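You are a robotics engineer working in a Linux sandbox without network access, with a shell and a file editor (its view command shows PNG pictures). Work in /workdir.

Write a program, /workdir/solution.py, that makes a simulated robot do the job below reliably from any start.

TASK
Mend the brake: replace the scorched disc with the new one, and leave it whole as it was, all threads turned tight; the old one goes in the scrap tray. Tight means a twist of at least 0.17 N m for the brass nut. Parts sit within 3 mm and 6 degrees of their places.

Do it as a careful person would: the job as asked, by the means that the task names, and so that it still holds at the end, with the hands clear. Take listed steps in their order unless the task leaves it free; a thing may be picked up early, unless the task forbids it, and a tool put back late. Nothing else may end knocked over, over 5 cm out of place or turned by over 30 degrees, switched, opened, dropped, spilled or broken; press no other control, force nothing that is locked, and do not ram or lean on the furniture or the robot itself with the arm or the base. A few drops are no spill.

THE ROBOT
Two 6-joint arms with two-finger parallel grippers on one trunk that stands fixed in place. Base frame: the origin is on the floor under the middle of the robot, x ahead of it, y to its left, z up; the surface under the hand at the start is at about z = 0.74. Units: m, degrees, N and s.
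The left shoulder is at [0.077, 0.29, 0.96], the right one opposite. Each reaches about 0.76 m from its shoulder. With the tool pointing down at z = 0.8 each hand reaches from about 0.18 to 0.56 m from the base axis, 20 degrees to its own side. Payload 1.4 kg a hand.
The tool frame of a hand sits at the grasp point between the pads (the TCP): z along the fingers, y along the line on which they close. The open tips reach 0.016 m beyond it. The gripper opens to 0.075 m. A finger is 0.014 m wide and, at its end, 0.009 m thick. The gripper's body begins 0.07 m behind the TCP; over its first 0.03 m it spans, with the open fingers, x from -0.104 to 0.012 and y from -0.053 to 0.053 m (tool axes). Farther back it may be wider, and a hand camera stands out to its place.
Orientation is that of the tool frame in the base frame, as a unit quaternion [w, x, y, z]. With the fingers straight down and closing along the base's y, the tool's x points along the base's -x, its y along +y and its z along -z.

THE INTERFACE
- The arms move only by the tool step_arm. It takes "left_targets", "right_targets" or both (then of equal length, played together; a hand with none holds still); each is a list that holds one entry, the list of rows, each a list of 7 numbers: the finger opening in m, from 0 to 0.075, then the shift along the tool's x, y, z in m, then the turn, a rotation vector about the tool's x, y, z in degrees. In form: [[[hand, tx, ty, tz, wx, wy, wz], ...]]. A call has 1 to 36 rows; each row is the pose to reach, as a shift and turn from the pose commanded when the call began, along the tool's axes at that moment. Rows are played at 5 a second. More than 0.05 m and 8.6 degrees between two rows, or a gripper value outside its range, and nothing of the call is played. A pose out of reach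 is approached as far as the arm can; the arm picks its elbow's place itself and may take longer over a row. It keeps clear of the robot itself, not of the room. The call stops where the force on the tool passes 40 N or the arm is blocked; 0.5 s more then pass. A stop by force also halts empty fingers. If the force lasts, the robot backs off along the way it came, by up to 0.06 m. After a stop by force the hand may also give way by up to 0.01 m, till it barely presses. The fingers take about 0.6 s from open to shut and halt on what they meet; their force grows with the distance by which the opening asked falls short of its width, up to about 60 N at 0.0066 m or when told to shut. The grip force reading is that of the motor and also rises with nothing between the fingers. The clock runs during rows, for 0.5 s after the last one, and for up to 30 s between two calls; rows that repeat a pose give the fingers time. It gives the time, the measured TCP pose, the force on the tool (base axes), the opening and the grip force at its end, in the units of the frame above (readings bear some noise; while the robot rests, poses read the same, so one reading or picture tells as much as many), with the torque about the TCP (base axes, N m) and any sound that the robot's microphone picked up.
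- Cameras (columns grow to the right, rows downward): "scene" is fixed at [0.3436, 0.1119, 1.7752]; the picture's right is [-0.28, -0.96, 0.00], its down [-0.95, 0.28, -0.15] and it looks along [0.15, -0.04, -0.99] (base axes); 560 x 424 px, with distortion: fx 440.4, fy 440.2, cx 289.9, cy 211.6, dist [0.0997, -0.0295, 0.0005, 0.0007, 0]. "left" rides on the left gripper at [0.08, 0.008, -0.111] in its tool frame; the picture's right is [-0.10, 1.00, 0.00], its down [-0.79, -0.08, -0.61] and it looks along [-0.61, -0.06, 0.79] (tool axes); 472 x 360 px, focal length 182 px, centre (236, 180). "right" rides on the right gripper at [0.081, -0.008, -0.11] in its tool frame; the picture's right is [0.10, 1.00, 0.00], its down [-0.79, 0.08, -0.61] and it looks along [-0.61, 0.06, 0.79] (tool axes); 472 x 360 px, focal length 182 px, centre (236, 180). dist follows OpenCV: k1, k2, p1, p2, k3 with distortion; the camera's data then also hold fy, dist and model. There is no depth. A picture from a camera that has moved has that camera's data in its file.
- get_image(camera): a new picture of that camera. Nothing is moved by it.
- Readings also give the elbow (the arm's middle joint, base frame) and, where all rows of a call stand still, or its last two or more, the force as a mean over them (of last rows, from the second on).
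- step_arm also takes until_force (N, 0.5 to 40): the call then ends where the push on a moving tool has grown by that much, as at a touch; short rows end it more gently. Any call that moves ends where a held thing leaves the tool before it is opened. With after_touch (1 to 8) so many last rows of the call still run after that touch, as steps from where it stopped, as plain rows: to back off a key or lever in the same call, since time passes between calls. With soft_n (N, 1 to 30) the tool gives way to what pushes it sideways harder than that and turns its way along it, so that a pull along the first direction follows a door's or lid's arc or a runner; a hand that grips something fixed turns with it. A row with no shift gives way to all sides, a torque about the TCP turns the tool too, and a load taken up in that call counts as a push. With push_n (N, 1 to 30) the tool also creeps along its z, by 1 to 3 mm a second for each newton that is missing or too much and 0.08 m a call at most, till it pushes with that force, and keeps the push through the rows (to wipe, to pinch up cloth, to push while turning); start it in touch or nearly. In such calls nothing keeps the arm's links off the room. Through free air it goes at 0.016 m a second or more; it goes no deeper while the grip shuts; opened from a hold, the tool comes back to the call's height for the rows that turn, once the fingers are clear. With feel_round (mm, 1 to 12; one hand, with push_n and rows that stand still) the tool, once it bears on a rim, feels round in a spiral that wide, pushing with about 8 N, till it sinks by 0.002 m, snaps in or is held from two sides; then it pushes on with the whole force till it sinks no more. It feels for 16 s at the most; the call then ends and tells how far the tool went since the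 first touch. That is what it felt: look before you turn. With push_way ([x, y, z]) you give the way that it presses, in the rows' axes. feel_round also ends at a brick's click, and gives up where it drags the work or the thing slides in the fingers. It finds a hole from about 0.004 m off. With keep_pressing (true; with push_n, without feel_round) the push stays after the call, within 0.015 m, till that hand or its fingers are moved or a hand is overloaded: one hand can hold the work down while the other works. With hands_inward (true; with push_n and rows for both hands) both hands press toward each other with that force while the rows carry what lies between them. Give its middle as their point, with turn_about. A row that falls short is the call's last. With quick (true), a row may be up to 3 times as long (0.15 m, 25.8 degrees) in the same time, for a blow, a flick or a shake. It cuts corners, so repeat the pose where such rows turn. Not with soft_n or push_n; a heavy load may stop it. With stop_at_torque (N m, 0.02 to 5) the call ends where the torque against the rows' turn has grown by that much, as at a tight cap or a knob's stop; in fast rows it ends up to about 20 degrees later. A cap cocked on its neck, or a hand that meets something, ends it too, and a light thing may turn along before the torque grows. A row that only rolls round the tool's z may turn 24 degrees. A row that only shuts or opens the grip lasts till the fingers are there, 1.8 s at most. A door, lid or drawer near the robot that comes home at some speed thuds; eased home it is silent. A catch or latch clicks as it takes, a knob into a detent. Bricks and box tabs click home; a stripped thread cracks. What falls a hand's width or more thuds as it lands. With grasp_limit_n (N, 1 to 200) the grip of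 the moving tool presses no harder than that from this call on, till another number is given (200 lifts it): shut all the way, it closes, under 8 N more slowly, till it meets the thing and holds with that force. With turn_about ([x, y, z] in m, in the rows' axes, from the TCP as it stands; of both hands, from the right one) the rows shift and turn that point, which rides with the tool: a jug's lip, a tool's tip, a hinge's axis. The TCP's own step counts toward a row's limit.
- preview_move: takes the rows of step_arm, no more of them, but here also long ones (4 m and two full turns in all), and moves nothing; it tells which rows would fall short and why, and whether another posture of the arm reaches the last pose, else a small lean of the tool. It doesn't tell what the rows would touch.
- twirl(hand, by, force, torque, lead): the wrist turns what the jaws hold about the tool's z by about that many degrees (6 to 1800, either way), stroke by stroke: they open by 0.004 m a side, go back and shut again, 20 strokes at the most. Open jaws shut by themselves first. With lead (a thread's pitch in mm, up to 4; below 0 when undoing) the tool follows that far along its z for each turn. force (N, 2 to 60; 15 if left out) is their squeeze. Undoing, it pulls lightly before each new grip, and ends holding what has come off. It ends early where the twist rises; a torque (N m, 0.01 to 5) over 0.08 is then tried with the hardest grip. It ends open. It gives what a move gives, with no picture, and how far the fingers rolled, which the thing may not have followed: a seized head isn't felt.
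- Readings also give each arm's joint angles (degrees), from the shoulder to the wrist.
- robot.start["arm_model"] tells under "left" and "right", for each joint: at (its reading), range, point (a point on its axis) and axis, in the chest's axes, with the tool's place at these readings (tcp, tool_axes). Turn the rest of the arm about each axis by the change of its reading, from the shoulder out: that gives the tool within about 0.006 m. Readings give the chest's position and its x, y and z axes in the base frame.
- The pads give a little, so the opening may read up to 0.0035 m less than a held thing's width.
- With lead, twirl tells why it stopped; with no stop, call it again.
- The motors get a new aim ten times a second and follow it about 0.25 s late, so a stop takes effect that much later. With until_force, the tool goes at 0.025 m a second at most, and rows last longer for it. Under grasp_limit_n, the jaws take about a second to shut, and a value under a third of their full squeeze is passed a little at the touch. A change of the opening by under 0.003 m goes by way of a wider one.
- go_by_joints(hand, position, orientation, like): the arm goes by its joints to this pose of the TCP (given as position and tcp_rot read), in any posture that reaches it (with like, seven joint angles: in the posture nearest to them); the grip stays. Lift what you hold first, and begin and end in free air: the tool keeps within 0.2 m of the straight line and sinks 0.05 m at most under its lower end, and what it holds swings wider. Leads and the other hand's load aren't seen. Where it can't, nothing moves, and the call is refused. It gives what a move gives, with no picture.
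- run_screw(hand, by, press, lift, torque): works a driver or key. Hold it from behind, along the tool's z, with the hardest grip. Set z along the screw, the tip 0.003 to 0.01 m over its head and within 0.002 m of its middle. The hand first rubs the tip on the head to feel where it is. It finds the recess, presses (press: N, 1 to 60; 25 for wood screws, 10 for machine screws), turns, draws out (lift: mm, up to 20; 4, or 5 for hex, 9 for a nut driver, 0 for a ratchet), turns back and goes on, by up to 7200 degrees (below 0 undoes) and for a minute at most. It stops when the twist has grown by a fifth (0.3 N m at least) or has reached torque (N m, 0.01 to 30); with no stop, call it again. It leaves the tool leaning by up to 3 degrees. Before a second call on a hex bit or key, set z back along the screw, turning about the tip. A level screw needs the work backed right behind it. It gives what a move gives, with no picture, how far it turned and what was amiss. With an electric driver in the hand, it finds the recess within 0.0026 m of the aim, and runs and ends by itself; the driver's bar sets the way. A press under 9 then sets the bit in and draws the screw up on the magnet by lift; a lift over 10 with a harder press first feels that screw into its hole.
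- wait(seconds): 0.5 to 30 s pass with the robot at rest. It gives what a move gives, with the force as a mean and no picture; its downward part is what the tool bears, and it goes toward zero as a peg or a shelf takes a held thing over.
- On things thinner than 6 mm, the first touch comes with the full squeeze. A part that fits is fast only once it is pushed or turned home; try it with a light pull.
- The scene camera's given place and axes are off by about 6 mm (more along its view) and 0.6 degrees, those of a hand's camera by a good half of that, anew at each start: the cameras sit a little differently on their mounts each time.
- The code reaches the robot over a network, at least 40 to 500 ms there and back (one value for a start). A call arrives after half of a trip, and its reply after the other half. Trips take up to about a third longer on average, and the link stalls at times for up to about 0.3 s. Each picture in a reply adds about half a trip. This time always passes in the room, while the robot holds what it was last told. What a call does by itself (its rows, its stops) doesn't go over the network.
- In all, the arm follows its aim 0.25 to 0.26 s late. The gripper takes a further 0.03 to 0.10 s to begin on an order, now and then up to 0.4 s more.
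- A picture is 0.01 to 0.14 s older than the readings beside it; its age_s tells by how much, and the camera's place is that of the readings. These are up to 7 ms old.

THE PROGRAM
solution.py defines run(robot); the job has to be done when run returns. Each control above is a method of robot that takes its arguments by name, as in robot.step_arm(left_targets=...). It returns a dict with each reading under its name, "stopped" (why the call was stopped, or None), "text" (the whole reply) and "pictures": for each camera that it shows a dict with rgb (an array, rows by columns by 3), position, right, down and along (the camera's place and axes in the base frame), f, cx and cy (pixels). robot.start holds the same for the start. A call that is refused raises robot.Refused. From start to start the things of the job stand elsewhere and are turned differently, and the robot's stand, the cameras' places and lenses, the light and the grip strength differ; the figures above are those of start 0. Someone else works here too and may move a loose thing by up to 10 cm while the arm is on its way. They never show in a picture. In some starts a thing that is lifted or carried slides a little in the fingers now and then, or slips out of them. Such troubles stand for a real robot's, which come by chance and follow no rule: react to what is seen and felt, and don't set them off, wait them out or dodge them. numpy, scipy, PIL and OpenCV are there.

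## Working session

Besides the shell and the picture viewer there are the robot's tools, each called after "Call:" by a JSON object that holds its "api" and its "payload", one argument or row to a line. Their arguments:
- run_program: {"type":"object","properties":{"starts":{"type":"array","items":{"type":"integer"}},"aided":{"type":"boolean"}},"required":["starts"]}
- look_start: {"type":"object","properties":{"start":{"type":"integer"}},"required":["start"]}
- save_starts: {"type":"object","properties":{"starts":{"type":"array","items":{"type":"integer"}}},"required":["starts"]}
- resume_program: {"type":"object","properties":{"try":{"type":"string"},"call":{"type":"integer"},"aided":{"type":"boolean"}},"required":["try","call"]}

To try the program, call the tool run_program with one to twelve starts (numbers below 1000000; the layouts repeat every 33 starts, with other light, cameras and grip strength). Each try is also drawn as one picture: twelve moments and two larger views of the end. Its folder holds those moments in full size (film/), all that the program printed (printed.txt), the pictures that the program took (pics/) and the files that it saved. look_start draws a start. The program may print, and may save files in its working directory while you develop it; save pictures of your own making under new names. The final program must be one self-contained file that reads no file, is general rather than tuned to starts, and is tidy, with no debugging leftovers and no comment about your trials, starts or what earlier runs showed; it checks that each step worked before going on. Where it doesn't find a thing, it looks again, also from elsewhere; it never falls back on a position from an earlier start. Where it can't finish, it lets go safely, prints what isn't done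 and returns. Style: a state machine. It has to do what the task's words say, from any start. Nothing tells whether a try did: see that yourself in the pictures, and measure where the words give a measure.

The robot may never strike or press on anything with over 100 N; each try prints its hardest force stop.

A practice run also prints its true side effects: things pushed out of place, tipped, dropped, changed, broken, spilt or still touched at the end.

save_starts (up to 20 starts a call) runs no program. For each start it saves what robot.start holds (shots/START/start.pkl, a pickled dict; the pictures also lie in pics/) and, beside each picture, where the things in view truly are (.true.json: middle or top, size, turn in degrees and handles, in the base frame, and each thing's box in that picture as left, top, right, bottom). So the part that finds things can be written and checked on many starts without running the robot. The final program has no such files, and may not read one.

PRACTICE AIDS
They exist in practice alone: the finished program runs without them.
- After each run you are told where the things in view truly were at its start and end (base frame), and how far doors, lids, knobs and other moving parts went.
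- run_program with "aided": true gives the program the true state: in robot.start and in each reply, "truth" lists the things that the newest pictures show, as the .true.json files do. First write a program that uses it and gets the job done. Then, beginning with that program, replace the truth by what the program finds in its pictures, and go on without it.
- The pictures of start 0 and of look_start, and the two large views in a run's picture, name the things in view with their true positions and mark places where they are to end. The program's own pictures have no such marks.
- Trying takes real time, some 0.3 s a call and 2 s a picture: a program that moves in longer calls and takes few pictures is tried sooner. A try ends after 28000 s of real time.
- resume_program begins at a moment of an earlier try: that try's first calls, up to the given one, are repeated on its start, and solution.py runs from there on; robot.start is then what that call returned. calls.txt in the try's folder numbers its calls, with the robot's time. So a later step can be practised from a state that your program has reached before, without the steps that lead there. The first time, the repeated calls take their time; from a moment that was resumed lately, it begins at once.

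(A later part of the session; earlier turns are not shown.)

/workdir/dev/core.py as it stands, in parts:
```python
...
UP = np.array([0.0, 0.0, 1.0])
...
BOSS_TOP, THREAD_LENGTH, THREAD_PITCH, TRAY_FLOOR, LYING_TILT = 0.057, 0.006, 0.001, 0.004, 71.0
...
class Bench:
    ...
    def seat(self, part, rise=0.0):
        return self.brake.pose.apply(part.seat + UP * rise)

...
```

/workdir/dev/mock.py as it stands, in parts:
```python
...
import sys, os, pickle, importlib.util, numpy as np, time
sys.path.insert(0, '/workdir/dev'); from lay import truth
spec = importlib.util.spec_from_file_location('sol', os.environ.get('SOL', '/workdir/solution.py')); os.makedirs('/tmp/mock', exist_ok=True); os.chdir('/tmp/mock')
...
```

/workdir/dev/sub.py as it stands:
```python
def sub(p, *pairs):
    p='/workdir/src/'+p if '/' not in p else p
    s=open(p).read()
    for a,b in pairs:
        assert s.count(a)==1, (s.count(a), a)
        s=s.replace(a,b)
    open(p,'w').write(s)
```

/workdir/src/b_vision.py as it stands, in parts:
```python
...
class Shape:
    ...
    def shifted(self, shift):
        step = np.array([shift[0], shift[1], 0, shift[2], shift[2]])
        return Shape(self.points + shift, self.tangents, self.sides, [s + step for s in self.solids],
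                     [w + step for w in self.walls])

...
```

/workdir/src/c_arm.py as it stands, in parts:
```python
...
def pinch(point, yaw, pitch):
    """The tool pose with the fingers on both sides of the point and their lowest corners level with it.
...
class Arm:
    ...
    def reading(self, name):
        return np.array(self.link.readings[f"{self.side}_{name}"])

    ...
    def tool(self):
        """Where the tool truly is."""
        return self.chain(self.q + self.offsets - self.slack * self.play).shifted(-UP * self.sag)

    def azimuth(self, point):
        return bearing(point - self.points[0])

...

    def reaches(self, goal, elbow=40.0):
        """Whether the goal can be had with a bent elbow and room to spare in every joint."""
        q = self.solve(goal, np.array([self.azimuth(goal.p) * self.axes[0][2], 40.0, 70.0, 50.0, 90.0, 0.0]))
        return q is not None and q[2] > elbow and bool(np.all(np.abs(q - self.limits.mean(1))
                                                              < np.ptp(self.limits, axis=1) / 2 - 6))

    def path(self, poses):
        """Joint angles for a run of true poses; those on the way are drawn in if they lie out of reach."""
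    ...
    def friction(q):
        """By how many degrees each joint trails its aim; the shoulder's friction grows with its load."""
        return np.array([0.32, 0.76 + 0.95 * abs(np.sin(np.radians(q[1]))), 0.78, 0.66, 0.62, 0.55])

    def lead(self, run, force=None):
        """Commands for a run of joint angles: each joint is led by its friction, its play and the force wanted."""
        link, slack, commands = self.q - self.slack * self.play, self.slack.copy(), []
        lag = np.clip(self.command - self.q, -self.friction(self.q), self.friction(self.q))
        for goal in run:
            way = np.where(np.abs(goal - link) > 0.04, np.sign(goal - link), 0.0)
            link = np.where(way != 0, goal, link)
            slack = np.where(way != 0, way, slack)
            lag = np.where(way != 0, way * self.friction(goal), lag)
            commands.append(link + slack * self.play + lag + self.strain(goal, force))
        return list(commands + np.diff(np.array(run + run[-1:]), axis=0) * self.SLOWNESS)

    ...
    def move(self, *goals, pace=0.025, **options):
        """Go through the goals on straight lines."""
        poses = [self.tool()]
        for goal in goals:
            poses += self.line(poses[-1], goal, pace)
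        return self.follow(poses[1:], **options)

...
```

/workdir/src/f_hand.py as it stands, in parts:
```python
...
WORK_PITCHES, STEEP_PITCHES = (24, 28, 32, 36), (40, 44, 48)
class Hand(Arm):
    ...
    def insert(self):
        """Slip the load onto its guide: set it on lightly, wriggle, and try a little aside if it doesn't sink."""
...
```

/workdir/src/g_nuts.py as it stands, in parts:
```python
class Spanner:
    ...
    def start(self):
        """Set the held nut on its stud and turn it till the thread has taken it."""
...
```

```bash
cd /workdir && cat src/f_*.py
```

```text
# ---------------------------------------------------------------- handling

WORK_PITCHES, STEEP_PITCHES = (24, 28, 32, 36), (40, 44, 48)


class Hand(Arm):
    """An arm at work on the bench: it looks at things, and takes, carries, sets down and fits the parts."""

    CLEAR = TABLE + 0.085
    VIEWS = ((0.085, 0, 16), (0.045, 0, 16), (0.03, -50, 18), (0.03, -90, 14), (0.03, 0, 30), (0.03, 50, 18),
             (0.03, 90, 14))

    def __init__(self, link, side, bench):
        super().__init__(link, side)
        self.bench, self.load, self.resting = bench, None, False

    def raised(self, pose):
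        """The pose, lifted till the hand and its load pass over everything on the bench."""
        lows = [pose.apply(FINGERTIP)[2] - 0.005, pose.apply(self.mount.p)[2] - 0.02]
        if self.load:
            lows.append((pose @ self.load.held).p[2])
        return self.drawn_in(pose.shifted(UP * max(0.0, self.CLEAR - min(lows))), 0.04, 32)

    def drawn_in(self, pose, most, elbow):
        """The pose, drawn toward the shoulder as far as the arm's reach asks."""
        poses = (pose.shifted(-back * heading(self.azimuth(pose.p))) for back in np.linspace(0, most, 30))
        return next((pose for pose in poses if self.reaches(pose, elbow)), pose)

    def go(self, goal, **options):
        """Travel to the goal, over the top of things unless it is close by."""
        here, self.resting = self.tool(), False
        if apart(here.p, goal.p) < 0.012 and abs(self.facing(goal) - self.facing(here)) < 10:
            self.move(goal, pace=0.01, **options)
        else:
            self.move(*[self.raised(here)] * 2, *[self.raised(goal)] * 2, goal, **options)

    def withdraw(self):
        self.move(self.raised(self.tool()), pace=0.012)

    def rest(self):
        if not self.resting:
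            way = 0 if self.side == "left" else -35
            self.go(pinch(at_height(self.points[0] + 0.2 * heading(way), 0.965), way, 0))
            self.resting = True

    def viewpoint(self, point, swing=0.0, pitch=16.0):
        return self.drawn_in(pinch(point, self.azimuth(point) + swing, pitch), 0.3, 45)

    def calibrate_on(self, thing):
        """Look at a thing from several sides and fit the arm's errors."""
        bench, sightings, miss, pose = self.bench, [], np.inf, thing.pose
        shape, top, spread = bench.shape(thing), bench.top(thing), [5, 5, 4, 1.5, 1.5, 3]
        thing.astray, self.offsets, self.sag = True, np.zeros(6), 0.0
        for height, swing, pitch in self.VIEWS:
            viewpoint = self.raised(self.viewpoint(at_height(pose.p, TABLE + top + height), swing, pitch))
            if not self.reaches(viewpoint, 30):
                continue
            self.go(viewpoint, opening=0.075)
            view, guesses = self.look(), [pose]
            if not sightings:
                spots = [spot for spot in bench.spots(view, thing) if apart(spot, pose.p) < 0.13][:2]
                guesses = [bench.rough_fit(view, thing, spot)[1] for spot in [pose.p] + spots]
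            quality, seen = view.best_fit(shape, [view.best_fit(shape, guesses, spread, top)[1]], spread, top)
            if quality > bench.GOOD:
                sightings.append((self.q, self.slack.copy(), seen.inverse() @ self.tool()))
                pose, miss = self.calibrate(sightings, seen)
            elif not sightings:
                break
        if len(sightings) < 4 or miss > 1.6:
            raise Trouble(f"the {self.side} hand does not get a steady sight of the {thing.name}")
        thing.pose, thing.astray, self.calibrated = pose, False, True

    def watch(self, thing=None, needed=True):
        """Take a picture and measure the load and the thing in it; returns the view."""
        view = self.look()
        if self.load:
            self.measure_load(view)
        if thing and not self.bench.see(view, thing) and needed:
            thing.astray = True
            raise Trouble(f"the {thing.name} is not where it was")
        return view

    def measure_load(self, view):
        """Measure how the load sits in the fingers, also if it has slid, and leave it out of the view."""
        part, tool = self.load, self.tool()
        if abs(self.width() - part.width) > 0.006:
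            raise Trouble(f"the {part.name} has left the fingers")
        pivot, keyed = tool.apply(FINGERTIP), 1.0 if part.symmetry else 0.01
        quality, pose = view.fit(part.shape, tool @ part.gripped, [1.5, 1.5, 0.6, 0.7, 0.7, 1.5 * keyed], pivot)
        guesses = [tool @ part.gripped.shifted(slide) for slide in (0 * UP, 0.005 * UP)]
        slid = view.best_fit(part.shape, guesses, [4, 4, 4, 5, 5, 5 * keyed], part.grip_at)
        if slid[0] > quality + 0.08:
            quality, pose = slid
            part.gripped = tool.inverse() @ pose
        if quality > self.bench.FAIR:
            part.held = tool.inverse() @ pose
        view.cover_thing(part.shape, tool @ part.held)

    def locate(self, part):
        """Measure where a part is, on the brake or on the table."""
        self.watch(self.bench.brake if part.fitted else part)
        return self.bench.place(part)

    def stance(self, part, point, pitches, keyed=False, near=None):
        """The easiest yaw and pitch for standing round the part at the point, or None.

        Keyed, the hand faces the part in a way that lets the fingers pass between the brake's studs.
        """
        azimuth = self.azimuth(point)
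        yaws = azimuth + np.arange(-70, 71, 10)
        if part.fitted:
            yaws = [self.work_yaw()]
        elif keyed and part.symmetry:
            yaws = azimuth + wrap(part.pose.yaw() + 60 - azimuth, part.symmetry) + part.symmetry * np.arange(-1, 2)
            yaws = yaws[np.abs(yaws - azimuth) < 75]
        yaws = sorted(yaws, key=lambda yaw: abs(yaw - (azimuth if near is None else near)))
        for pitch, yaw in itertools.product(pitches, yaws):
            tool = pinch(point + UP * part.grip_at, yaw, pitch)
            if self.bench.hand_is_clear(self, tool, part) and self.reaches(tool, 40 if pitch < 46 else 28):
                return yaw, pitch
        return None

    def work_yaw(self):
        """The yaw at the brake in which one stud is straight behind the fingers."""
        brake = self.bench.brake.pose
        ahead = self.azimuth(brake.p) - 10
        return ahead + wrap(brake.yaw() + 60 - ahead, 120)

    def take(self, part, pitches, keyed=False):
        """Pick a part up from the table or off the brake."""
        point, stance = self.bench.place(part), None
        for attempt in range(5):
            stance = (stance and self.stance(part, point, stance[1:], keyed, stance[0])
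                      or self.stance(part, point, pitches, keyed))
            if not stance:
                raise Trouble(f"the {part.name} cannot be taken where it is")
            hover = pinch(point + UP * (part.grip_at + 0.03), *stance)
            if attempt and norm(self.tool().step_to(hover) / [0.008, 0.008, 0.008, 8, 8, 8]) < 1:
                break
            self.go(hover, opening=part.opening)
            point = self.locate(part)
        else:
            raise Trouble(f"the {part.name} does not keep its place")
        self.move(pinch(point + UP * (part.grip_at + 0.012), *stance), pace=0.008)
        if apart(point, self.locate(part)) > 0.01:
            raise Trouble(f"the {part.name} was moved")
        goal = pinch(self.bench.place(part) + UP * part.grip_at, *stance)
        self.move(goal, pace=0.005)
        self.trim(goal, 0.0012, 2)
        self.locate(part)
        self.grip_checked(part, part.squeeze)
        self.hold(part, standing(self.bench.place(part), (self.bench.brake if part.fitted else part).pose.yaw()))
        self.move(self.tool().shifted(UP * (part.entry + 0.004)), pace=0.003, free=False)
        self.withdraw()
        self.watch()

    def grip_checked(self, part, force):
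        if abs(self.grip(0.0, force) + 0.001 - part.width) > 0.004:
            raise Trouble(f"the fingers did not close on the {part.name}")

    def hold(self, part, pose):
        """Note that the part, which stood at this pose, is now the hand's load."""
        held = self.tool().inverse() @ pose
        part.gripped = part.held = Pose(held.p * [1, 0, 1], held.r)
        self.load, part.fitted, part.tight = part, False, False

    def let_go(self):
        """Open the fingers a little round the load, which stays where it is."""
        part = self.load
        part.pose = self.tool() @ part.held
        self.grip(min(part.opening, part.width + 0.012))
        self.load = part.held = part.gripped = None

    def set_down(self, point):
        """Stand the load at the point, over which the hand has to be, and see that it stays there."""
        part, yaw = self.load, self.facing(self.tool())
        self.move(part.tool_for(point + UP * 0.006, yaw), pace=0.008)
        self.trim(part.tool_for(point + UP * 0.006, yaw), 0.002, 1)
        self.move(part.tool_for(point - UP * 0.002, yaw), pace=0.003, free=False)
        self.let_go()
        part.pose = standing(at_height(part.pose.p, point[2]), part.pose.yaw())
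        self.move(self.tool().shifted(UP * 0.035), pace=0.008, opening=self.opening)
        self.grip(part.opening)
        self.watch(part)

    def carry_over(self, point, height):
        part = self.load
        pitch = 180 - part.held.inverse().tilt()
        stance = self.stance(part, point, [pitch])
        if not stance:
            raise Trouble(f"the {part.name} cannot be set down there")
        self.go(part.tool_for(point + UP * height, stance[0]))

    def park(self, near, hands):
        """Set the load down on bare table near a point, within easy reach of these hands."""
        for _ in range(3):
            spot = self.bench.free_spot(self.load, near, hands)
            self.carry_over(spot, 0.04)
            self.bench.note_bare_table(self.watch(), spot)
            if apart(self.bench.free_spot(self.load, spot, hands), spot) < 0.008:
                return self.set_down(spot)
        raise Trouble(f"the table is not bare where the {self.load.name} was to go")

    def put_in_tray(self):
        tray = self.bench.tray
        for _ in range(3):
            aim = tray.pose.p
            self.carry_over(aim + UP * TRAY_FLOOR, 0.055)
            self.watch(tray)
            if apart(aim, tray.pose.p) < 0.008:
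                return self.set_down(tray.pose.p + UP * TRAY_FLOOR)
        raise Trouble("the scrap tray does not keep its place")

    def over_seat(self, rise, yaw=None, offset=0.0):
        """The tool pose that has the load at that height over its seat; without a yaw, keyed to the brake."""
        part, bench = self.load, self.bench
        if yaw is None:
            yaw = self.work_yaw()
            if part.symmetry:
                yaw += wrap(bench.brake.pose.yaw() + part.held.inverse().yaw() - yaw, part.symmetry)
        return part.tool_for(bench.seat(part, rise) + offset, yaw)

    def load_rise(self):
        return (self.tool() @ self.load.held).p[2] - self.bench.seat(self.load)[2]

    def approach_seat(self, yaw=None):
        """Bring the load over its seat, well above the studs."""
        for _ in range(4):
            goal = self.over_seat(self.load.entry + 0.02, yaw)
            self.go(goal)
            self.watch(self.bench.brake)
            if apart(goal.p, self.over_seat(self.load.entry + 0.02, yaw).p) < 0.005:
                return self.trim(self.over_seat(self.load.entry + 0.02, yaw), 0.0015, 2)
        raise Trouble("the brake does not keep its place")

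    def aim_at_seat(self, yaw=None, offset=0.0):
        """Hold the load just over its guide, by eye."""
        rise = self.load.entry + 0.0035
        self.move(self.over_seat(rise, yaw, offset), pace=0.006)
        self.watch(self.bench.brake, needed=False)
        self.trim(self.over_seat(rise, yaw, offset), 0.0008)

    def insert(self):
        """Slip the load onto its guide: set it on lightly, wriggle, and try a little aside if it doesn't sink."""
        part = self.load
        self.approach_seat()
        ring_of = [0.0012 * heading(angle) for angle in (0, 120, 240, 60, 180, 300)]
        for offset in [0 * UP, 0 * UP] + ring_of + [2 * offset for offset in ring_of]:
            self.aim_at_seat(offset=offset)
            goal = self.over_seat(part.entry - 0.004, offset=offset)
            self.move(goal, pace=0.002, free=False)
            if self.load_rise() > part.entry - 0.003:
                axis = self.bench.seat(part)
                twists = [goal.nudged(np.r_[0, 0, 0, UP * angle], axis) for angle in (2, 4, 1, -2, -4, -2, 0)]
                self.follow(twists, force=-UP * 1.5)
            if self.load_rise() < part.entry - 0.003:
                return
        raise Trouble(f"the {part.name} does not go on")

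    def press_home(self, forces):
        """Push the load down to its seat with rising force, and ease off; returns whether it clicked."""
        goal = self.tool().shifted(-UP * self.load_rise())
        for force in forces:
            self.move(goal, pace=0.002, force=-UP * force)
            clicked = "click" in self.link.text
            if clicked:
                break
        self.ease()
        return clicked

    def ease(self):
        """Take the force off the tool."""
        self.follow([self.tool()], settle=2, free=False)
```

```bash
cd /workdir && cat src/g_*.py src/h_*.py; cat dev/log.py dev/x_stat.py dev/build.sh
```

```text
class Spanner:
    """Turns one nut with a hand's fingers, stroke by stroke, in the widest swing that the arm has there."""

    RUN_GRIP, HARD_GRIP, SEAT_TORQUE, TIGHT_TORQUE = 25, 200, 0.1, 0.24

    def __init__(self, hand, nut):
        self.hand, self.nut, self.bench = hand, nut, hand.bench
        point = self.bench.seat(nut, nut.grip_at)
        azimuth, sweeps = hand.azimuth(point), []
        for pitch in range(12, 44, 4):
            halves = [next((swing - 5 for swing in range(5, 105, 5)
                            if not hand.reaches(pinch(point, azimuth + way * swing, pitch), 46)), 100)
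                      for way in (-1, 1)]
            sweeps.append((sum(halves) - 3 * pitch if sum(halves) > 40 else -np.inf, pitch, *halves))
        score, self.pitch, below, above = max(sweeps)
        if score == -np.inf:
            raise Trouble("a nut is out of reach")
        self.low, self.high = azimuth - below, azimuth + above
        self.brisk = hand.radius(point) < 0.5

    def point(self):
        """Where the fingertips go: round the nut's head, and over the plate's boss."""
        return self.bench.seat(self.nut, max(BOSS_TOP + 0.004 - self.nut.seat[2], self.nut.rise + 0.013))

    def swing(self, last, step, start=None, climb=0.0, hump=0.0, **options):
        """Swing round the nut to that yaw, in steps of so many degrees; returns whether a twist stopped it."""
        first, start = self.hand.facing(self.hand.tool()), self.point() if start is None else start
        shares = np.linspace(0, 1, int(np.ceil(max(abs(last - first) / step, 1))) + 1)[1:]
        heights = climb * shares + hump * np.minimum(1, 2 * np.sin(np.pi * shares))
        poses = [pinch(start + UP * height, first + share * (last - first), self.pitch)
                 for share, height in zip(shares, heights)]
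        return self.hand.follow(poses, **options, **({"quick": True} if step > 8 else {}))

    def stand_round(self, yaw):
        """Bring the open fingers round the nut at that yaw, and measure how high the nut stands."""
        hand, nut = self.hand, self.nut
        if norm(hand.tool().apply(FINGERTIP) - self.point()) < 0.012:
            self.swing(yaw, 14 if self.brisk else 7, hump=0.008, opening=nut.opening)
        else:
            for _ in range(3):
                point = self.point()
                hand.go(pinch(point + UP * 0.025, yaw, self.pitch), opening=nut.opening)
                hand.watch(self.bench.brake)
                if apart(point, self.point()) < 0.006:
                    break
            hand.move(pinch(self.point(), yaw, self.pitch), pace=0.008)
        quality, rise, _ = self.bench.sits(hand.watch(self.bench.brake), nut, [nut.rise])
        if quality > self.bench.FAIR and abs(rise - nut.rise) > 0.0015:
            nut.rise = float(np.clip((rise + nut.rise) / 2, 1e-4, nut.entry))
        if hand.trim(pinch(self.point(), yaw, self.pitch), 0.0028) > 1.8:
            raise Trouble("the fingers do not come round the nut")

    def stroke(self, last, step, press=0.0, **options):
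        """Turn the gripped nut to that yaw and count its rise; returns whether a twist stopped it."""
        hand, nut = self.hand, self.nut
        first, force = hand.facing(hand.tool()), -UP * press if press else None
        if press:
            hand.follow([pinch(self.point(), first, self.pitch)], settle=1, force=force)
        stopped = self.swing(last, step, climb=(last - first) / 360 * THREAD_PITCH, settle=1, free=False, force=force,
                             **options)
        if hand.width() < nut.width - 0.005:
            raise Trouble("the fingers lost the nut")
        nut.rise = max(1e-4, nut.rise + (hand.facing(hand.tool()) - first) / 360 * THREAD_PITCH)
        if press and not stopped:
            hand.ease()
        return stopped

    def comes_off(self):
        """Pull lightly at the gripped nut: True if it follows, else the hand is back where it was."""
        hand, start = self.hand, self.hand.tool()
        for pull in (0.007, 0.011, 0.015, 0.019):
            hand.move(start.shifted(UP * pull), free=False, settle=2)
            if hand.tool().p[2] > start.p[2] + 0.007:
                return True
            if hand.reading("wrist_force")[2] < -6 and hand.tool().p[2] < start.p[2] + 0.004:
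                break
        hand.move(start, free=False, settle=1)
        return False

    def leave(self):
        self.hand.grip(self.nut.opening)
        self.hand.withdraw()

    def undo(self):
        """Unscrew the nut till it is the hand's load."""
        hand, nut = self.hand, self.nut
        for count in range(int(2 * 360 * THREAD_LENGTH / THREAD_PITCH / (self.high - self.low))):
            self.stand_round(self.low)
            if nut.tight or (count % 5 == 4 and nut.rise < 0.002):
                hand.grip_checked(nut, self.HARD_GRIP)
                self.stroke(self.low + 30, 5, press=12)
                nut.tight = False
            self.stroke(self.high, 14 if self.brisk else 7, opening=0.0, grasp_limit_n=self.RUN_GRIP)
            if nut.rise > THREAD_LENGTH - 0.0002:
                hand.grip(0.0, nut.squeeze)
                held = hand.tool().inverse() @ standing(self.bench.seat(nut, THREAD_LENGTH))
                if self.comes_off():
                    hand.hold(nut, hand.tool() @ held)
                    hand.withdraw()
                    hand.watch(self.bench.brake)
                    return
                nut.rise = min(nut.rise, THREAD_LENGTH)
        raise Trouble("a nut does not come off")

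    def start(self):
        """Set the held nut on its stud and turn it till the thread has taken it."""
        hand, nut = self.hand, self.nut
        hand.approach_seat(self.high)
        for offset in [0 * UP] * 2 + [0.0015 * heading(angle) for angle in (0, 120, 240)]:
            hand.aim_at_seat(self.high, offset)
            hand.move(hand.over_seat(THREAD_LENGTH, self.high, offset), pace=0.002, force=-UP * 3)
            yaws = np.linspace(self.high, self.low, int((self.high - self.low) / 7) + 2)[1:]
            hand.follow([hand.over_seat(THREAD_LENGTH, yaw, offset) for yaw in yaws], settle=1, force=-UP * 3)
            if hand.load_rise() < nut.entry + 0.001 and not self.comes_off():
                hand.let_go()
                nut.fitted, nut.rise = True, THREAD_LENGTH - (self.high - self.low) / 360 * THREAD_PITCH
                return
            hand.move(*[hand.over_seat(nut.entry + 0.012, yaw) for yaw in (self.low, self.high)])
        raise Trouble("a nut does not take the thread")

    def run_down(self):
        """Screw the nut down till it bears on the plate."""
        hand, nut, travel = self.hand, self.nut, (self.high - self.low) / 360 * THREAD_PITCH
        for _ in range(int(2 * THREAD_LENGTH / travel)):
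            self.stand_round(self.high)
            near = nut.rise - travel < 0.0008
            hand.grip_checked(nut, 40 if near else self.RUN_GRIP)
            step = 14 if self.brisk and not near else 7
            if self.stroke(self.low, step, press=8 * near, stop_at_torque=self.SEAT_TORQUE) and nut.rise < 0.001:
                nut.rise = 0.0
                return self.leave()
        raise Trouble("a nut does not come down on the plate")

    def tighten(self):
        """Turn the nut tight with the hardest grip, pressing the brake on the table meanwhile."""
        hand, nut, first = self.hand, self.nut, (self.low + self.high) / 2 + 15
        self.stand_round(first)
        hand.grip_checked(nut, self.HARD_GRIP)
        nut.tight = self.stroke(first - 24, 1.5, press=14, stop_at_torque=self.TIGHT_TORQUE)
        self.leave()
        nut.rise = 0.0 if nut.tight else 0.0006
        if not nut.tight:
            raise Trouble("a nut did not come tight")


# ---------------------------------------------------------------- the job

class Job:
    """The state machine: each state is one step with one thing, and the bench tells which is due."""

    LOOKOUTS = ((0.37, 0.13, -5, 8), (0.34, 0.28, 5, 2), (0.27, 0.12, -20, -2), (0.33, 0.03, -35, 10))
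    MOST_TRIES = 7

    def __init__(self, robot):
        self.link, self.bench = Link(robot), Bench()
        self.left, self.right = self.hands = [Hand(self.link, side, self.bench) for side in ("left", "right")]
        self.mapped, self.inspected, self.rounds = False, False, 0

    def due(self):
        """The states still to be gone through, in their order, each with its thing."""
        bench = self.bench
        states = [(self.calibrate, bench.brake, not self.left.calibrated), (self.map, bench.brake, not self.mapped)]
        states += [(self.put_away, hand.load, True) for hand in self.hands if hand.load]
        states += [(self.search, thing, thing.astray) for thing in bench.things]
        if bench.old_disc.fitted:
            states += [(self.unscrew, nut, nut.fitted) for nut in bench.nuts]
            states += [(self.take_off, part, part.fitted) for part in (bench.plate, bench.collar)]
        states += [(self.scrap, bench.old_disc, not bench.scrapped())]
        states += [(self.fit, part, not part.fitted) for part in (bench.new_disc, bench.collar, bench.plate)]
        for nut in bench.nuts[::-1]:
            states += [(self.start, nut, not nut.fitted), (self.run_down, nut, nut.rise > 0.0005)]
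        states += [(self.tighten, nut, not nut.tight) for nut in bench.nuts]
        states += [(self.inspect, bench.brake, not self.inspected)]
        return [(state, thing) for state, thing, due in states if due]

    def run(self):
        tries = Counter()
        while self.due():
            state, thing = self.due()[0]
            tries[state, thing] += 1
            if tries[state, thing] > self.MOST_TRIES:
                break
            self.attempt(state, thing)
        self.attempt(self.finish, self.bench.brake)
        left = [f"{state.__name__.replace('_', ' ')}: {thing.name}" for state, thing in self.due()]
        print("Not done: " + "; ".join(left) if left else "The brake is mended.")

    def attempt(self, state, thing):
        try:
            state(thing)
        except (Trouble, self.link.robot.Refused) as trouble:
            print(f"{state.__name__}: {trouble}")
            for hand in self.hands:
                self.recover(hand)

    def recover(self, hand):
        """Get a hand clear of the work after a step that went wrong."""
        for _ in range(3):
            try:
                part = hand.load
                if part and abs(hand.width() - part.width) > 0.006:
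                    hand.let_go()
                    part.astray = True
                if not hand.load and hand.opening == 0:
                    hand.grip(min(hand.width() + 0.012, 0.075))
                return hand.resting or hand.withdraw()
            except (Trouble, self.link.robot.Refused) as trouble:
                print(f"recover: {trouble}")

    def use(self, hand):
        """Give the bench to one hand."""
        (self.right if hand is self.left else self.left).rest()
        if hand is self.right and not hand.calibrated:
            hand.calibrate_on(self.bench.tray)
        return hand

    def parking(self):
        return self.bench.brake.pose.p + [-0.03, 0.13, 0]

    def overviews(self):
        """Views of the table from the left hand, from one lookout after the other."""
        hand = self.use(self.left)
        self.rounds += 1
        for x, y, yaw, pitch in self.LOOKOUTS:
            aside = 0.0 if self.rounds < 3 else np.sin(2.4 * self.rounds)
            hand.go(hand.drawn_in(pinch(np.array([x, y + 0.03 * aside, 0.96]), yaw - 20 * aside, pitch), 0.1, 40),
                    opening=0.075)
            yield hand.look()

    def calibrate(self, brake):
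        if not any(self.bench.discover([view], brake) for view in self.overviews()):
            raise Trouble("the brake is not in sight")
        self.left.calibrate_on(brake)

    def map(self, _):
        views = list(self.overviews())
        for view in views:
            self.bench.note_bare_table(view)
        for thing in self.bench.things:
            if thing.astray:
                self.bench.discover(views, thing)
        self.mapped = True

    def search(self, thing):
        for view in self.overviews():
            self.bench.note_bare_table(view)
            if self.bench.discover([view], thing):
                return
        raise Trouble(f"the {thing.name} is not in sight")

    def put_away(self, part):
        hand = self.left if self.left.load is part else self.right
        hand.park(self.parking() if hand is self.left else hand.tool().p, [hand])

    def unscrew(self, nut):
        Spanner(self.use(self.left), nut).undo()
        self.left.park(self.parking(), [self.left])

    def take_off(self, part):
        self.use(self.left).take(part, WORK_PITCHES)
        self.left.park(self.parking(), [self.left])

    def pass_on(self, part, to):
        """Have whichever hand can take the part set it down within easy reach of the hand given."""
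        for pitches, hand in itertools.product((WORK_PITCHES, STEEP_PITCHES), self.hands):
            if hand.stance(part, self.bench.place(part), pitches):
                self.use(hand).take(part, pitches)
                middle = (hand.points[0] + to.points[0]) / 2
                near = self.parking() if hand is to is self.left else middle + [0.36, 0, 0]
                return hand.park(near, {hand, to})
        raise Trouble(f"the {part.name} is out of reach")

    def scrap(self, disc):
        floor = self.bench.tray.pose.p + UP * TRAY_FLOOR
        for hand in self.hands[:1] if disc.fitted else self.hands:
            pitches = [pitch for pitch in WORK_PITCHES
                       if hand.reaches(pinch(floor, hand.azimuth(floor), pitch), 45)]
            if hand.stance(disc, self.bench.place(disc), pitches):
                self.use(hand).take(disc, pitches)
                return hand.put_in_tray()
        self.pass_on(disc, min(self.hands, key=lambda hand: hand.radius(floor)))

    def fetch(self, part, pitches):
        """Have the left hand take a loose part in a way that suits its seat."""
        if not self.left.stance(part, part.pose.p, pitches, keyed=True):
            self.pass_on(part, self.left)
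        self.use(self.left).take(part, pitches, keyed=True)

    def fit(self, part):
        hand, bench = self.left, self.bench
        self.fetch(part, WORK_PITCHES)
        hand.insert()
        if part is not bench.collar:
            hand.press_home([4])
        elif not hand.press_home([6, 10, 15, 20, 26]):
            raise Trouble("the collar does not click")
        hand.let_go()
        part.fitted, part.rise = True, 0.0
        hand.move(hand.tool().shifted(UP * 0.03), pace=0.008)
        quality, rise, tilt = bench.sits(hand.watch(bench.brake), part, (0, part.entry / 2, part.entry))
        if quality < bench.FAIR or rise > 0.002 or tilt > 4:
            raise Trouble(f"the {part.name} is not on its seat")

    def start(self, nut):
        spanner = Spanner(self.left, nut)
        self.fetch(nut, [spanner.pitch])
        spanner.start()

    def run_down(self, nut):
        Spanner(self.use(self.left), nut).run_down()

    def tighten(self, nut):
        Spanner(self.use(self.left), nut).tighten()

    def inspect(self, brake):
        hand = self.use(self.left)
        hand.go(hand.viewpoint(brake.pose.p + UP * 0.11), opening=0.075)
        hand.watch(brake)
        self.inspected = True

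    def finish(self, _):
        for hand in self.hands:
            hand.rest()


def run(robot):
    Job(robot).run()


import pickle, time, sys
np.set_printoptions(precision=4, suppress=True, linewidth=200)
LOG = []
_out = open('dev.txt', 'w')
BASE = [0]
def say(*a):
    print(BASE[0] + len(LOG) - 1, *a, file=_out, flush=True)
_call = Link.call
def short(t):
    return {'brass nut': 'N', 'brake body': 'B', 'end plate': 'P', 'new disc': 'D', 'scorched disc': 'O', 'scrap tray': 'T', 'retaining collar': 'C'}.get(t['name'], t['name']) + ' %d %d %d y%d' % (*np.round(np.array(t['centre']) * 1000), t.get('yaw') or 0) + (' t%d' % t['tilt'] if t.get('tilt') else '')
TRUTH = {}
def _logged(self, name, **kw):
    if not LOG: LOG.append(('start', {}, self.robot.start))
    t = time.time(); o = _call(self, name, **kw); LOG.append((name, kw, o)); o['real'] = time.time() - t
    extra = [l for l in o['text'].split('\n') if l and not l.startswith(('left_', 'right_', 'chest', 'clock', 'left joints', 'right joints', 'taken'))]
    if extra: say('   >>', name, ' | '.join(extra)[:600])
    if name == 'get_image' and 'truth' in o:
        TRUTH['now'] = o
        s = [short(t) for t in o['truth'] if 'centre' in t and t['name'] in ('brass nut', 'brake body', 'end plate', 'new disc', 'scorched disc', 'scrap tray', 'retaining collar')]
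        new = [x for x in s if x not in TRUTH.get('old', ())]
        if new: say('   truth', ' | '.join(new))
        TRUTH['old'] = (list(TRUTH.get('old', ())) + new)[-14:]
    return o
Link.call = _logged
def save(): pickle.dump(LOG, open('log.pkl', 'wb'))
def mm(step): return np.round(step * [1000, 1000, 1000, 1, 1, 1], 1)
def brief(pose): return 'None' if pose is None else '%.1f %.1f %.1f y%.1f t%.1f' % (*pose.p * 1000, pose.yaw(), pose.tilt())
def caller(k=2):
    names = []; f = sys._getframe(k)
    while f and len(names) < 2:
        if f.f_code.co_name not in ('move', 'follow', 'swing', 'go', 'wrapped', 'watch'): names.append(f.f_code.co_name)
        f = f.f_back
    return '<'.join(names)
def show(tag, A, goal=None):
    if not hasattr(A, "load"): A.load = None
    o = A.link.readings; h = A.side; T = A.tool()
    say(tag, 't', o['clock'], h[0], np.round(T.p * 1000, 1), 'y%.0f' % A.facing(T), '' if goal is None else mm(goal.step_to(T)), 'F', o[h + '_wrist_force'], 'Mz', o[h + '_moment'][2], 'op', o[h + '_opening'], o.get(h + '_finger_force'), ('rise %.1f' % (A.load_rise() * 1000)) if A.load and apart(T.p, A.bench.seat(A.load)) < .02 else '')
def after(cls, name):
    def deco(hook):
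        f = getattr(cls, name)
        def wrapped(self, *a, **k):
            r = f(self, *a, **k); hook(self, r, *a, **k); return r
        wrapped.__name__ = name; setattr(cls, name, wrapped)
    return deco
@after(Arm, 'follow')
def _(A, r, poses, **k): show(caller(3), A, poses[-1])
@after(Arm, 'grip')
def _(A, r, *a): show('grip<' + caller(3), A)
FITS = []
@after(View, 'best_fit')
def _(V, r, *a): FITS.append(r[0])
@after(Bench, 'see')
def _(B, r, view, thing, *a): say(' see', thing.name, 'ok' if r else 'FAILED', 'q', np.round(FITS, 2), brief(thing.pose)); FITS.clear()
@after(Bench, 'discover')
def _(B, r, view, thing): say(' discover', thing.name, r, 'q %.2f' % max(FITS + [0]), brief(thing.pose)); FITS.clear()
@after(Bench, 'sits')
def _(B, r, view, part, *a): say(' sits', part.name, 'q %.2f rise %.1f tilt %.1f' % (r[0], r[1] * 1000, r[2]), 'count %.1f' % (part.rise * 1000)); FITS.clear()
@after(Hand, 'measure_load')
def _(A, r, view):
    p = A.load; P = A.tool() @ p.held
    say(' load', p.name, 'q', np.round(FITS, 2), brief(P), 'held-gripped', mm((A.tool() @ p.gripped).step_to(P))); FITS.clear()
@after(Arm, 'calibrate')
def _(A, r, s, *a): say(' cal', len(s), 'q', np.round(FITS, 2), 'miss %.2f' % r[1], brief(r[0]), 'off', np.round(A.offsets, 1), 'sag %.1f play %.2f' % (A.sag * 1000, A.play[0])); FITS.clear()
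_attempt = Job.attempt
def attempt(self, state, thing):
    say('=====', state.__name__, thing.name, 'real %.0f' % (time.time() - T0)); checkpoint(self); _attempt(self, state, thing)
Job.attempt = attempt
T0 = time.time()
_print = print
def print(*a, **k):
    _print(*a, **k)
    if not k: say('!!!!!', *a)
class _Out(pickle.Pickler):
    def persistent_id(self, o):
        if isinstance(o, Link): return 'Link()'
        if isinstance(o, type) and globals().get(o.__name__) is o and o.__module__ == Link.__module__: return o.__name__
        if isinstance(o, Shape) and any(o is globals()[n] for n in ('BODY', 'PLATE', 'NUT', 'COLLAR', 'DISC', 'TRAY')): return next(n for n in ('BODY', 'PLATE', 'NUT', 'COLLAR', 'DISC', 'TRAY') if o is globals()[n])
def checkpoint(job):
    n = BASE[0] + len(LOG) - 1
    if LOG:
        with open('ck_%d.pkl' % n, 'wb') as f: _Out(f).dump((job, {k: v for k, v in job.link.readings.items() if k != 'pictures'}, None))
def restore(robot, run, n):
    link = Link(robot)
    class In(pickle.Unpickler):
        def persistent_load(self, pid): return link if pid == 'Link()' else globals()[pid]
    job, link.readings, _ = In(open('/workdir/runs/%s/ck_%d.pkl' % (run, n), 'rb')).load()
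    BASE[0] = n; LOG.append(('start', {}, robot.start))
    return job
def main(robot): Job(robot).run()
def run(robot):
    try: main(robot)
    finally: save()

class Quit(BaseException): pass
_recover = Job.recover
NTROUBLE = [0]
def recover(self, hand):
    lost = hand.load and abs(hand.width() - hand.load.width) > 0.006
    NTROUBLE[0] += 1
    if lost or NTROUBLE[0] > 10:
        say('LOST' if lost else 'GIVE UP', hand.load and hand.load.name, brief(hand.tool()))
        self.link.call('wait', seconds=3)
        with open('lost.pkl', 'wb') as f: _Out(f).dump((self, {k: v for k, v in self.link.readings.items() if k != 'pictures'}, None))
        hand.look(); TRUTH['old'] = (); self.link.call('get_image', camera='scene'); raise Quit
    _recover(self, hand)
Job.recover = recover
def main(robot):
    try: Job(robot).run()
    except Quit: pass
#!/bin/sh
cd /workdir; cat src/*.py > dev/core.py; cat dev/core.py "$@" > solution.py; python3 -m py_compile solution.py; date
```

```bash
cd /workdir && cat > /tmp/ed1.py <<'EOF'
import sys; sys.path.insert(0,'/workdir/dev')
from sub import sub
sub('f_hand.py',
 ('''            clicked = "click" in self.link.text
''','''            clicked = any(sound in self.link.text for sound in ("click", "snap"))
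'''),
 ('''self.reaches(tool, 40 if pitch < 46 else 28)''','''self.reaches(tool, 50 if pitch < 46 else 28)'''),
)
sub('c_arm.py',
 ('''        lag = np.clip(self.command - self.q, -self.friction(self.q), self.friction(self.q))
        for goal in run:
''','''        lag = np.clip(self.command - self.q, -self.friction(self.q), self.friction(self.q))
        drag = np.clip((self.command - self.q) * self.slack / self.friction(self.q), 0.8, 1.5)
        for goal in run:
'''),
 ('''            lag = np.where(way != 0, way * self.friction(goal), lag)
''','''            onward = (way * self.slack > 0.5) & (np.abs(goal - self.q) < 1.5) & (force is None)
            lag = np.where(way != 0, way * self.friction(goal) * np.where(onward, drag, 1.0), lag)
'''),
 ('def reaches(self, goal, elbow=40.0):','def reaches(self, goal, elbow=50.0):'),
)
sub('g_nuts.py',
 ('''            hand.move(start.shifted(UP * pull), free=False, settle=2)
            if hand.tool().p[2] > start.p[2] + 0.007:
                return True
            if hand.reading("wrist_force")[2] < -6 and hand.tool().p[2] < start.p[2] + 0.004:
                break
''','''            hand.move(start.shifted(UP * pull), settle=2, force=UP * 1.5)
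            rise, held_back = hand.tool().p[2] - start.p[2], hand.reading("wrist_force")[2] < -5.5
            if rise > (0.007 if held_back or pull < 0.019 else 0.0045):
                return True
            if held_back and rise < 0.0045:
                break
'''),
 ('''        point = self.bench.seat(nut, nut.grip_at)
''','''        point = self.bench.seat(nut, nut.grip_at + THREAD_LENGTH)
'''),
 ('''pinch(point, azimuth + way * swing, pitch), 46)), 100)''','''pinch(point, azimuth + way * swing, pitch))), 100)'''),
 ('sum(halves) - 3 * pitch','sum(halves) - 2 * pitch'),
)
sub('h_job.py',
 ('''            pitches = [pitch for pitch in WORK_PITCHES
                       if hand.reaches(pinch(floor, hand.azimuth(floor), pitch), 45)]
''','''            pitches = [pitch for pitch in WORK_PITCHES + (STEEP_PITCHES[:2] if hand is self.right else ())
                       if hand.reaches(pinch(floor, hand.azimuth(floor), pitch), 55)]
'''),
)
EOF
python3 /tmp/ed1.py; cat dev/mock.py; cat dev/lay.py
```

```text
"""Offline logic check: ideal arms with friction, ideal vision, simple contacts."""
import sys, os, pickle, importlib.util, numpy as np, time
sys.path.insert(0, '/workdir/dev'); from lay import truth
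spec = importlib.util.spec_from_file_location('sol', os.environ.get('SOL', '/workdir/solution.py')); os.makedirs('/tmp/mock', exist_ok=True); os.chdir('/tmp/mock')
S = importlib.util.module_from_spec(spec); sys.modules['sol'] = S; spec.loader.exec_module(S)
from sol import UP, TABLE, Pose, standing, apart, wrap, norm
rng = np.random.default_rng(0)
class W: pass
class Obj:
    def __init__(s, name, shape, paint, pose, width=0, height=0, sym=0): s.__dict__.update(locals()); s.rise = None
def world(n):
    T = {t['name']: t for t in truth(n)}
    P = lambda name, dy: standing(S.at_height(np.array(T[name]['centre']), TABLE), T[name]['yaw'] + dy)
    B = P('brake body', 90); at = lambda p: B @ Pose(p)
    W.brake, W.tray = Obj('brake', None, 'any', B, sym=120), Obj('tray', S.TRAY, 'yellow', P('scrap tray', 0), sym=90)
    W.parts = [Obj('new', S.DISC, 'green', P('new disc', 90), .056, .009, 60), Obj('old', S.DISC, 'any', at(UP * .03), .056, .009, 60),
               Obj('collar', S.COLLAR, 'red', at(UP * .039), .026, .01), Obj('plate', S.PLATE, 'any', at(UP * .039), .04, .018, 120)]
    for st in S.STUDS: o = Obj('nut', S.NUT, 'yellow', at(st + UP * .045), .024, .026); o.rise = 0; W.parts.append(o)
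    W.all = [W.brake, W.tray] + W.parts
def fit(self, shape, guess, spread, pivot, reaches=None):
    if not shape.solids: return .6, guess
    c = [o for o in W.all if o.shape is shape] or [W.brake]; o = min(c, key=lambda o: norm(o.pose.p - guess.p))
    d = wrap(o.pose.yaw() - guess.yaw(), o.sym) if o.sym else 0
    if norm(o.pose.p - guess.p) > .015 or abs(d) > 12: return .2, guess
    return .6, standing(o.pose.p + rng.normal(size=3) * .0002, guess.yaw() + d)
def spots(self, paint, radius, height):
    out = []
    for o in W.all:
        u = self.project(o.pose.p); r = {'tray': .051, 'brake': .041, 'plate': .04}.get(o.name, o.width * .425)
        if o.paint == paint and abs(r - radius) < .004 and o.pose.p[2] < .75 and 20 < u[0] < 450 and 10 < u[1] < 300: out.append(S.at_height(o.pose.p + rng.normal(size=3) * .003, TABLE))
    return out
def bare(self, view, near=None):
    G = S.GRID; b = W.brake.pose.p; m = (G[..., 0] > b[0] - .15) & (G[..., 0] < b[0] + .2) & (G[..., 1] < b[1] + .38)
    for o in W.all:
        if o.pose.p[2] < .75: m &= np.hypot(G[..., 0] - o.pose.p[0], G[..., 1] - o.pose.p[1]) > {'tray': .07, 'brake': .06, 'plate': .047}.get(o.name, o.width / 2)
    self.bare = m
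S.save = S.checkpoint = lambda *a: None
S.View.fit, S.View.spots, S.Bench.note_bare_table = fit, spots, bare
def support(o):
    p = o.pose.p
    if apart(p, W.brake.pose.p) < .06: return TABLE + {'new': .03, 'old': .03, 'collar': .039, 'plate': .039, 'nut': .051}[o.name]
    return TABLE + (.004 if apart(p, W.tray.pose.p) < .05 else 0)
def push(a, z):
    q = a.q.copy()
    for _ in range(4):
        T, J = a.chain(q, True); d = J[2] / a.STIFFNESS; q = q + d * (z - T.p[2]) / (J[2] @ d)
    return q
class Robot:
    class Refused(Exception): pass
    def __init__(s, n):
        s.start = pickle.load(open(f'/workdir/shots/{n}/start.pkl', 'rb')); s.o = dict(s.start); s.calls = s.pics = 0
        s.arms = {h: S.Arm(S.Link(s), h) for h in ('left', 'right')}; s.C = {h: a.chain(a.q) for h, a in s.arms.items()}; s.held = {h: None for h in s.arms}; s.pitches = set()
    def step_arm(s, **kw):
        o = dict(s.o); o['text'] = ''; o['stopped'] = None; s.calls += 1
        for h, a in s.arms.items():
            if h + '_targets' not in kw: continue
            rows = np.array(kw[h + '_targets'][0]); assert len(rows) <= 36; C = s.C[h]; last = C; k = 3 if kw.get('quick') else 1; F = 0
            for r in rows:
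                P = C @ Pose(r[1:4], S.turn(r[4:])); d = last.step_to(P); assert norm(d[:3]) < .05 * k and norm(d[3:]) < 8.6 * k and 0 <= r[0] <= .075; last = P
                T0 = a.chain(a.q); tip = T0.apply(S.FINGERTIP)
                if r[0] > .01: s.held[h] = None
                elif not s.held[h]:
                    c = [x for x in W.parts if apart(x.pose.p, tip) < .008 and -.001 < tip[2] - x.pose.p[2] < x.height]
                    if c: x = max(c, key=lambda x: x.pose.p[2]); s.held[h] = x, T0.inverse() @ x.pose; s.pitches.add((h[0], x.name, round(180 - T0.tilt())))
                    else: print('   MISSED GRIP', tip)
                qc = a.solve(P, a.command); assert qc is not None, P.p
                a.command = qc; a.q = np.clip(a.q, qc - a.friction(qc), qc + a.friction(qc)); T = a.chain(a.q); F = 0
                if s.held[h]:
                    x, rel = s.held[h]; x.pose = T @ rel; dy = wrap(T.yaw() - T0.yaw())
                    if x.name == 'nut' and x.rise is None and dy < -2 and apart(x.pose.p, W.brake.pose.p) < .06 and x.pose.p[2] < .7915: x.rise = .006
                    if x.rise is not None:
                        x.rise += dy / 360e3
                        if x.rise < 0: x.rise = 0; o['stopped'] = 'torque' if 'stop_at_torque' in kw else None; assert o['stopped'] or dy > -2
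                        if x.rise > .006: x.rise = None
                    dz = max(0, support(x) - x.pose.p[2]) if x.rise is None else TABLE + .045 + x.rise - x.pose.p[2]
                    if dz: F = dz * 700 - 3; a.q = push(a, T.p[2] + dz); x.pose = a.chain(a.q) @ rel
                    if x.rise is not None: x.pose = W.brake.pose @ Pose(min(S.STUDS, key=lambda st: apart(W.brake.pose.apply(st), x.pose.p)) + UP * (.045 + x.rise))
                    if x.name == 'collar' and F > 8: o['text'] = 'heard: click'
                if o['stopped']: last = a.chain(a.q); a.command = a.q; break
            s.C[h] = last; q = np.zeros(7); q[a.JOINTS] = a.q
            o[h + '_joint angles'] = list(q); o[h + '_position'] = list(a.chain(a.q).p); o[h + '_opening'] = s.held[h][0].width - .0015 if s.held[h] else rows[-1][0]; o['clock'] = round(o['clock'] + .7 + .2 * len(rows), 1)
            o[h + '_wrist_force'] = [0, 0, F]; o[h + '_moment'] = [0, 0, .3 if o['stopped'] else 0]
        s.o = o; return o
    def get_image(s, camera): s.pics += 1; return {'text': '', 'pictures': s.start['pictures']}
for n in map(int, sys.argv[1:]):
    world(n); t = time.time(); R = Robot(n); print('start', n, end=' '); S.run(R)
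    print('   clock', R.o['clock'], 'calls', R.calls, 'pics', R.pics, 'cpu %.0f' % (time.time() - t), sorted(R.pitches), flush=True)
import json, numpy as np, pickle
def truth(n):
    T = {}
    for c in ('left', 'right', 'scene'):
        d = json.load(open(f'/workdir/shots/{n}/pics/000_{c}.true.json'))
        for t in d['things']:
            if 'centre' in t: T[(t['name'], str(t['centre']))] = t
    return list(T.values())
if __name__ == '__main__':
  for n in range(33):
    T = truth(n); s = ''
    st = pickle.load(open(f'/workdir/shots/{n}/start.pkl', 'rb'))
    for name in ('brake body', 'new disc', 'scrap tray'):
        t = [t for t in T if t['name'] == name]
        if t:
            c = np.array(t[0]['centre']); s += ' | %s %.3f %.3f y%4d L%.3f R%.3f' % (name[:5], c[0], c[1], t[0]['yaw'], np.hypot(c[0]-.06, c[1]-.3), np.hypot(c[0]-.06, c[1]+.3))
        else: s += ' | none'
    oth = [(t['name'][:8], t['centre'][:2]) for t in T if t['name'] not in ('brake body', 'new disc', 'scrap tray', 'brass nut', 'end plate') and t['centre'][1] > -.38]
    print(n, s, 'L', st['left_position'][:2], 'R', st['right_position'][:2], oth)
```

```bash
cd /workdir && export OMP_NUM_THREADS=1 && dev/build.sh dev/log.py dev/x_stat.py && cd dev && (timeout 500 python3 mock.py 23 7 24 & timeout 500 python3 mock.py 16 6 29; wait)
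```

```text
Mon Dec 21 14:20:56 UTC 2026
start 16 The brake is mended.
   clock 1503.6 calls 478 pics 192 cpu 46 [('l', 'collar', 24), ('l', 'new', 24), ('l', 'new', 40), ('l', 'nut', 12), ('l', 'nut', 24), ('l', 'nut', 36), ('l', 'old', 24), ('l', 'plate', 24), ('r', 'old', 24)]
start 23 The brake is mended.
   clock 1627.8 calls 502 pics 196 cpu 46 [('l', 'collar', 24), ('l', 'new', 24), ('l', 'nut', 16), ('l', 'nut', 32), ('l', 'nut', 40), ('l', 'old', 24), ('l', 'plate', 24), ('r', 'old', 24)]
start 7 The brake is mended.
   clock 1303.0 calls 430 pics 174 cpu 39 [('l', 'collar', 24), ('l', 'new', 24), ('l', 'nut', 12), ('l', 'nut', 28), ('l', 'old', 24), ('l', 'plate', 24), ('r', 'old', 24)]
start 6 The brake is mended.
   clock 1305.3 calls 431 pics 174 cpu 48 [('l', 'collar', 24), ('l', 'new', 24), ('l', 'nut', 12), ('l', 'nut', 28), ('l', 'old', 24), ('l', 'plate', 24), ('r', 'new', 32)]
start 24 The brake is mended.
   clock 1325.1 calls 435 pics 179 cpu 54 [('l', 'collar', 24), ('l', 'new', 24), ('l', 'new', 48), ('l', 'nut', 12), ('l', 'nut', 24), ('l', 'nut', 28), ('l', 'nut', 32), ('l', 'old', 24), ('l', 'plate', 24), ('r', 'old', 36)]
start 29 The brake is mended.
   clock 1307.0 calls 430 pics 176 cpu 49 [('l', 'collar', 24), ('l', 'new', 24), ('l', 'nut', 12), ('l', 'nut', 36), ('l', 'old', 24), ('l', 'plate', 24), ('r', 'old', 32)]
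```

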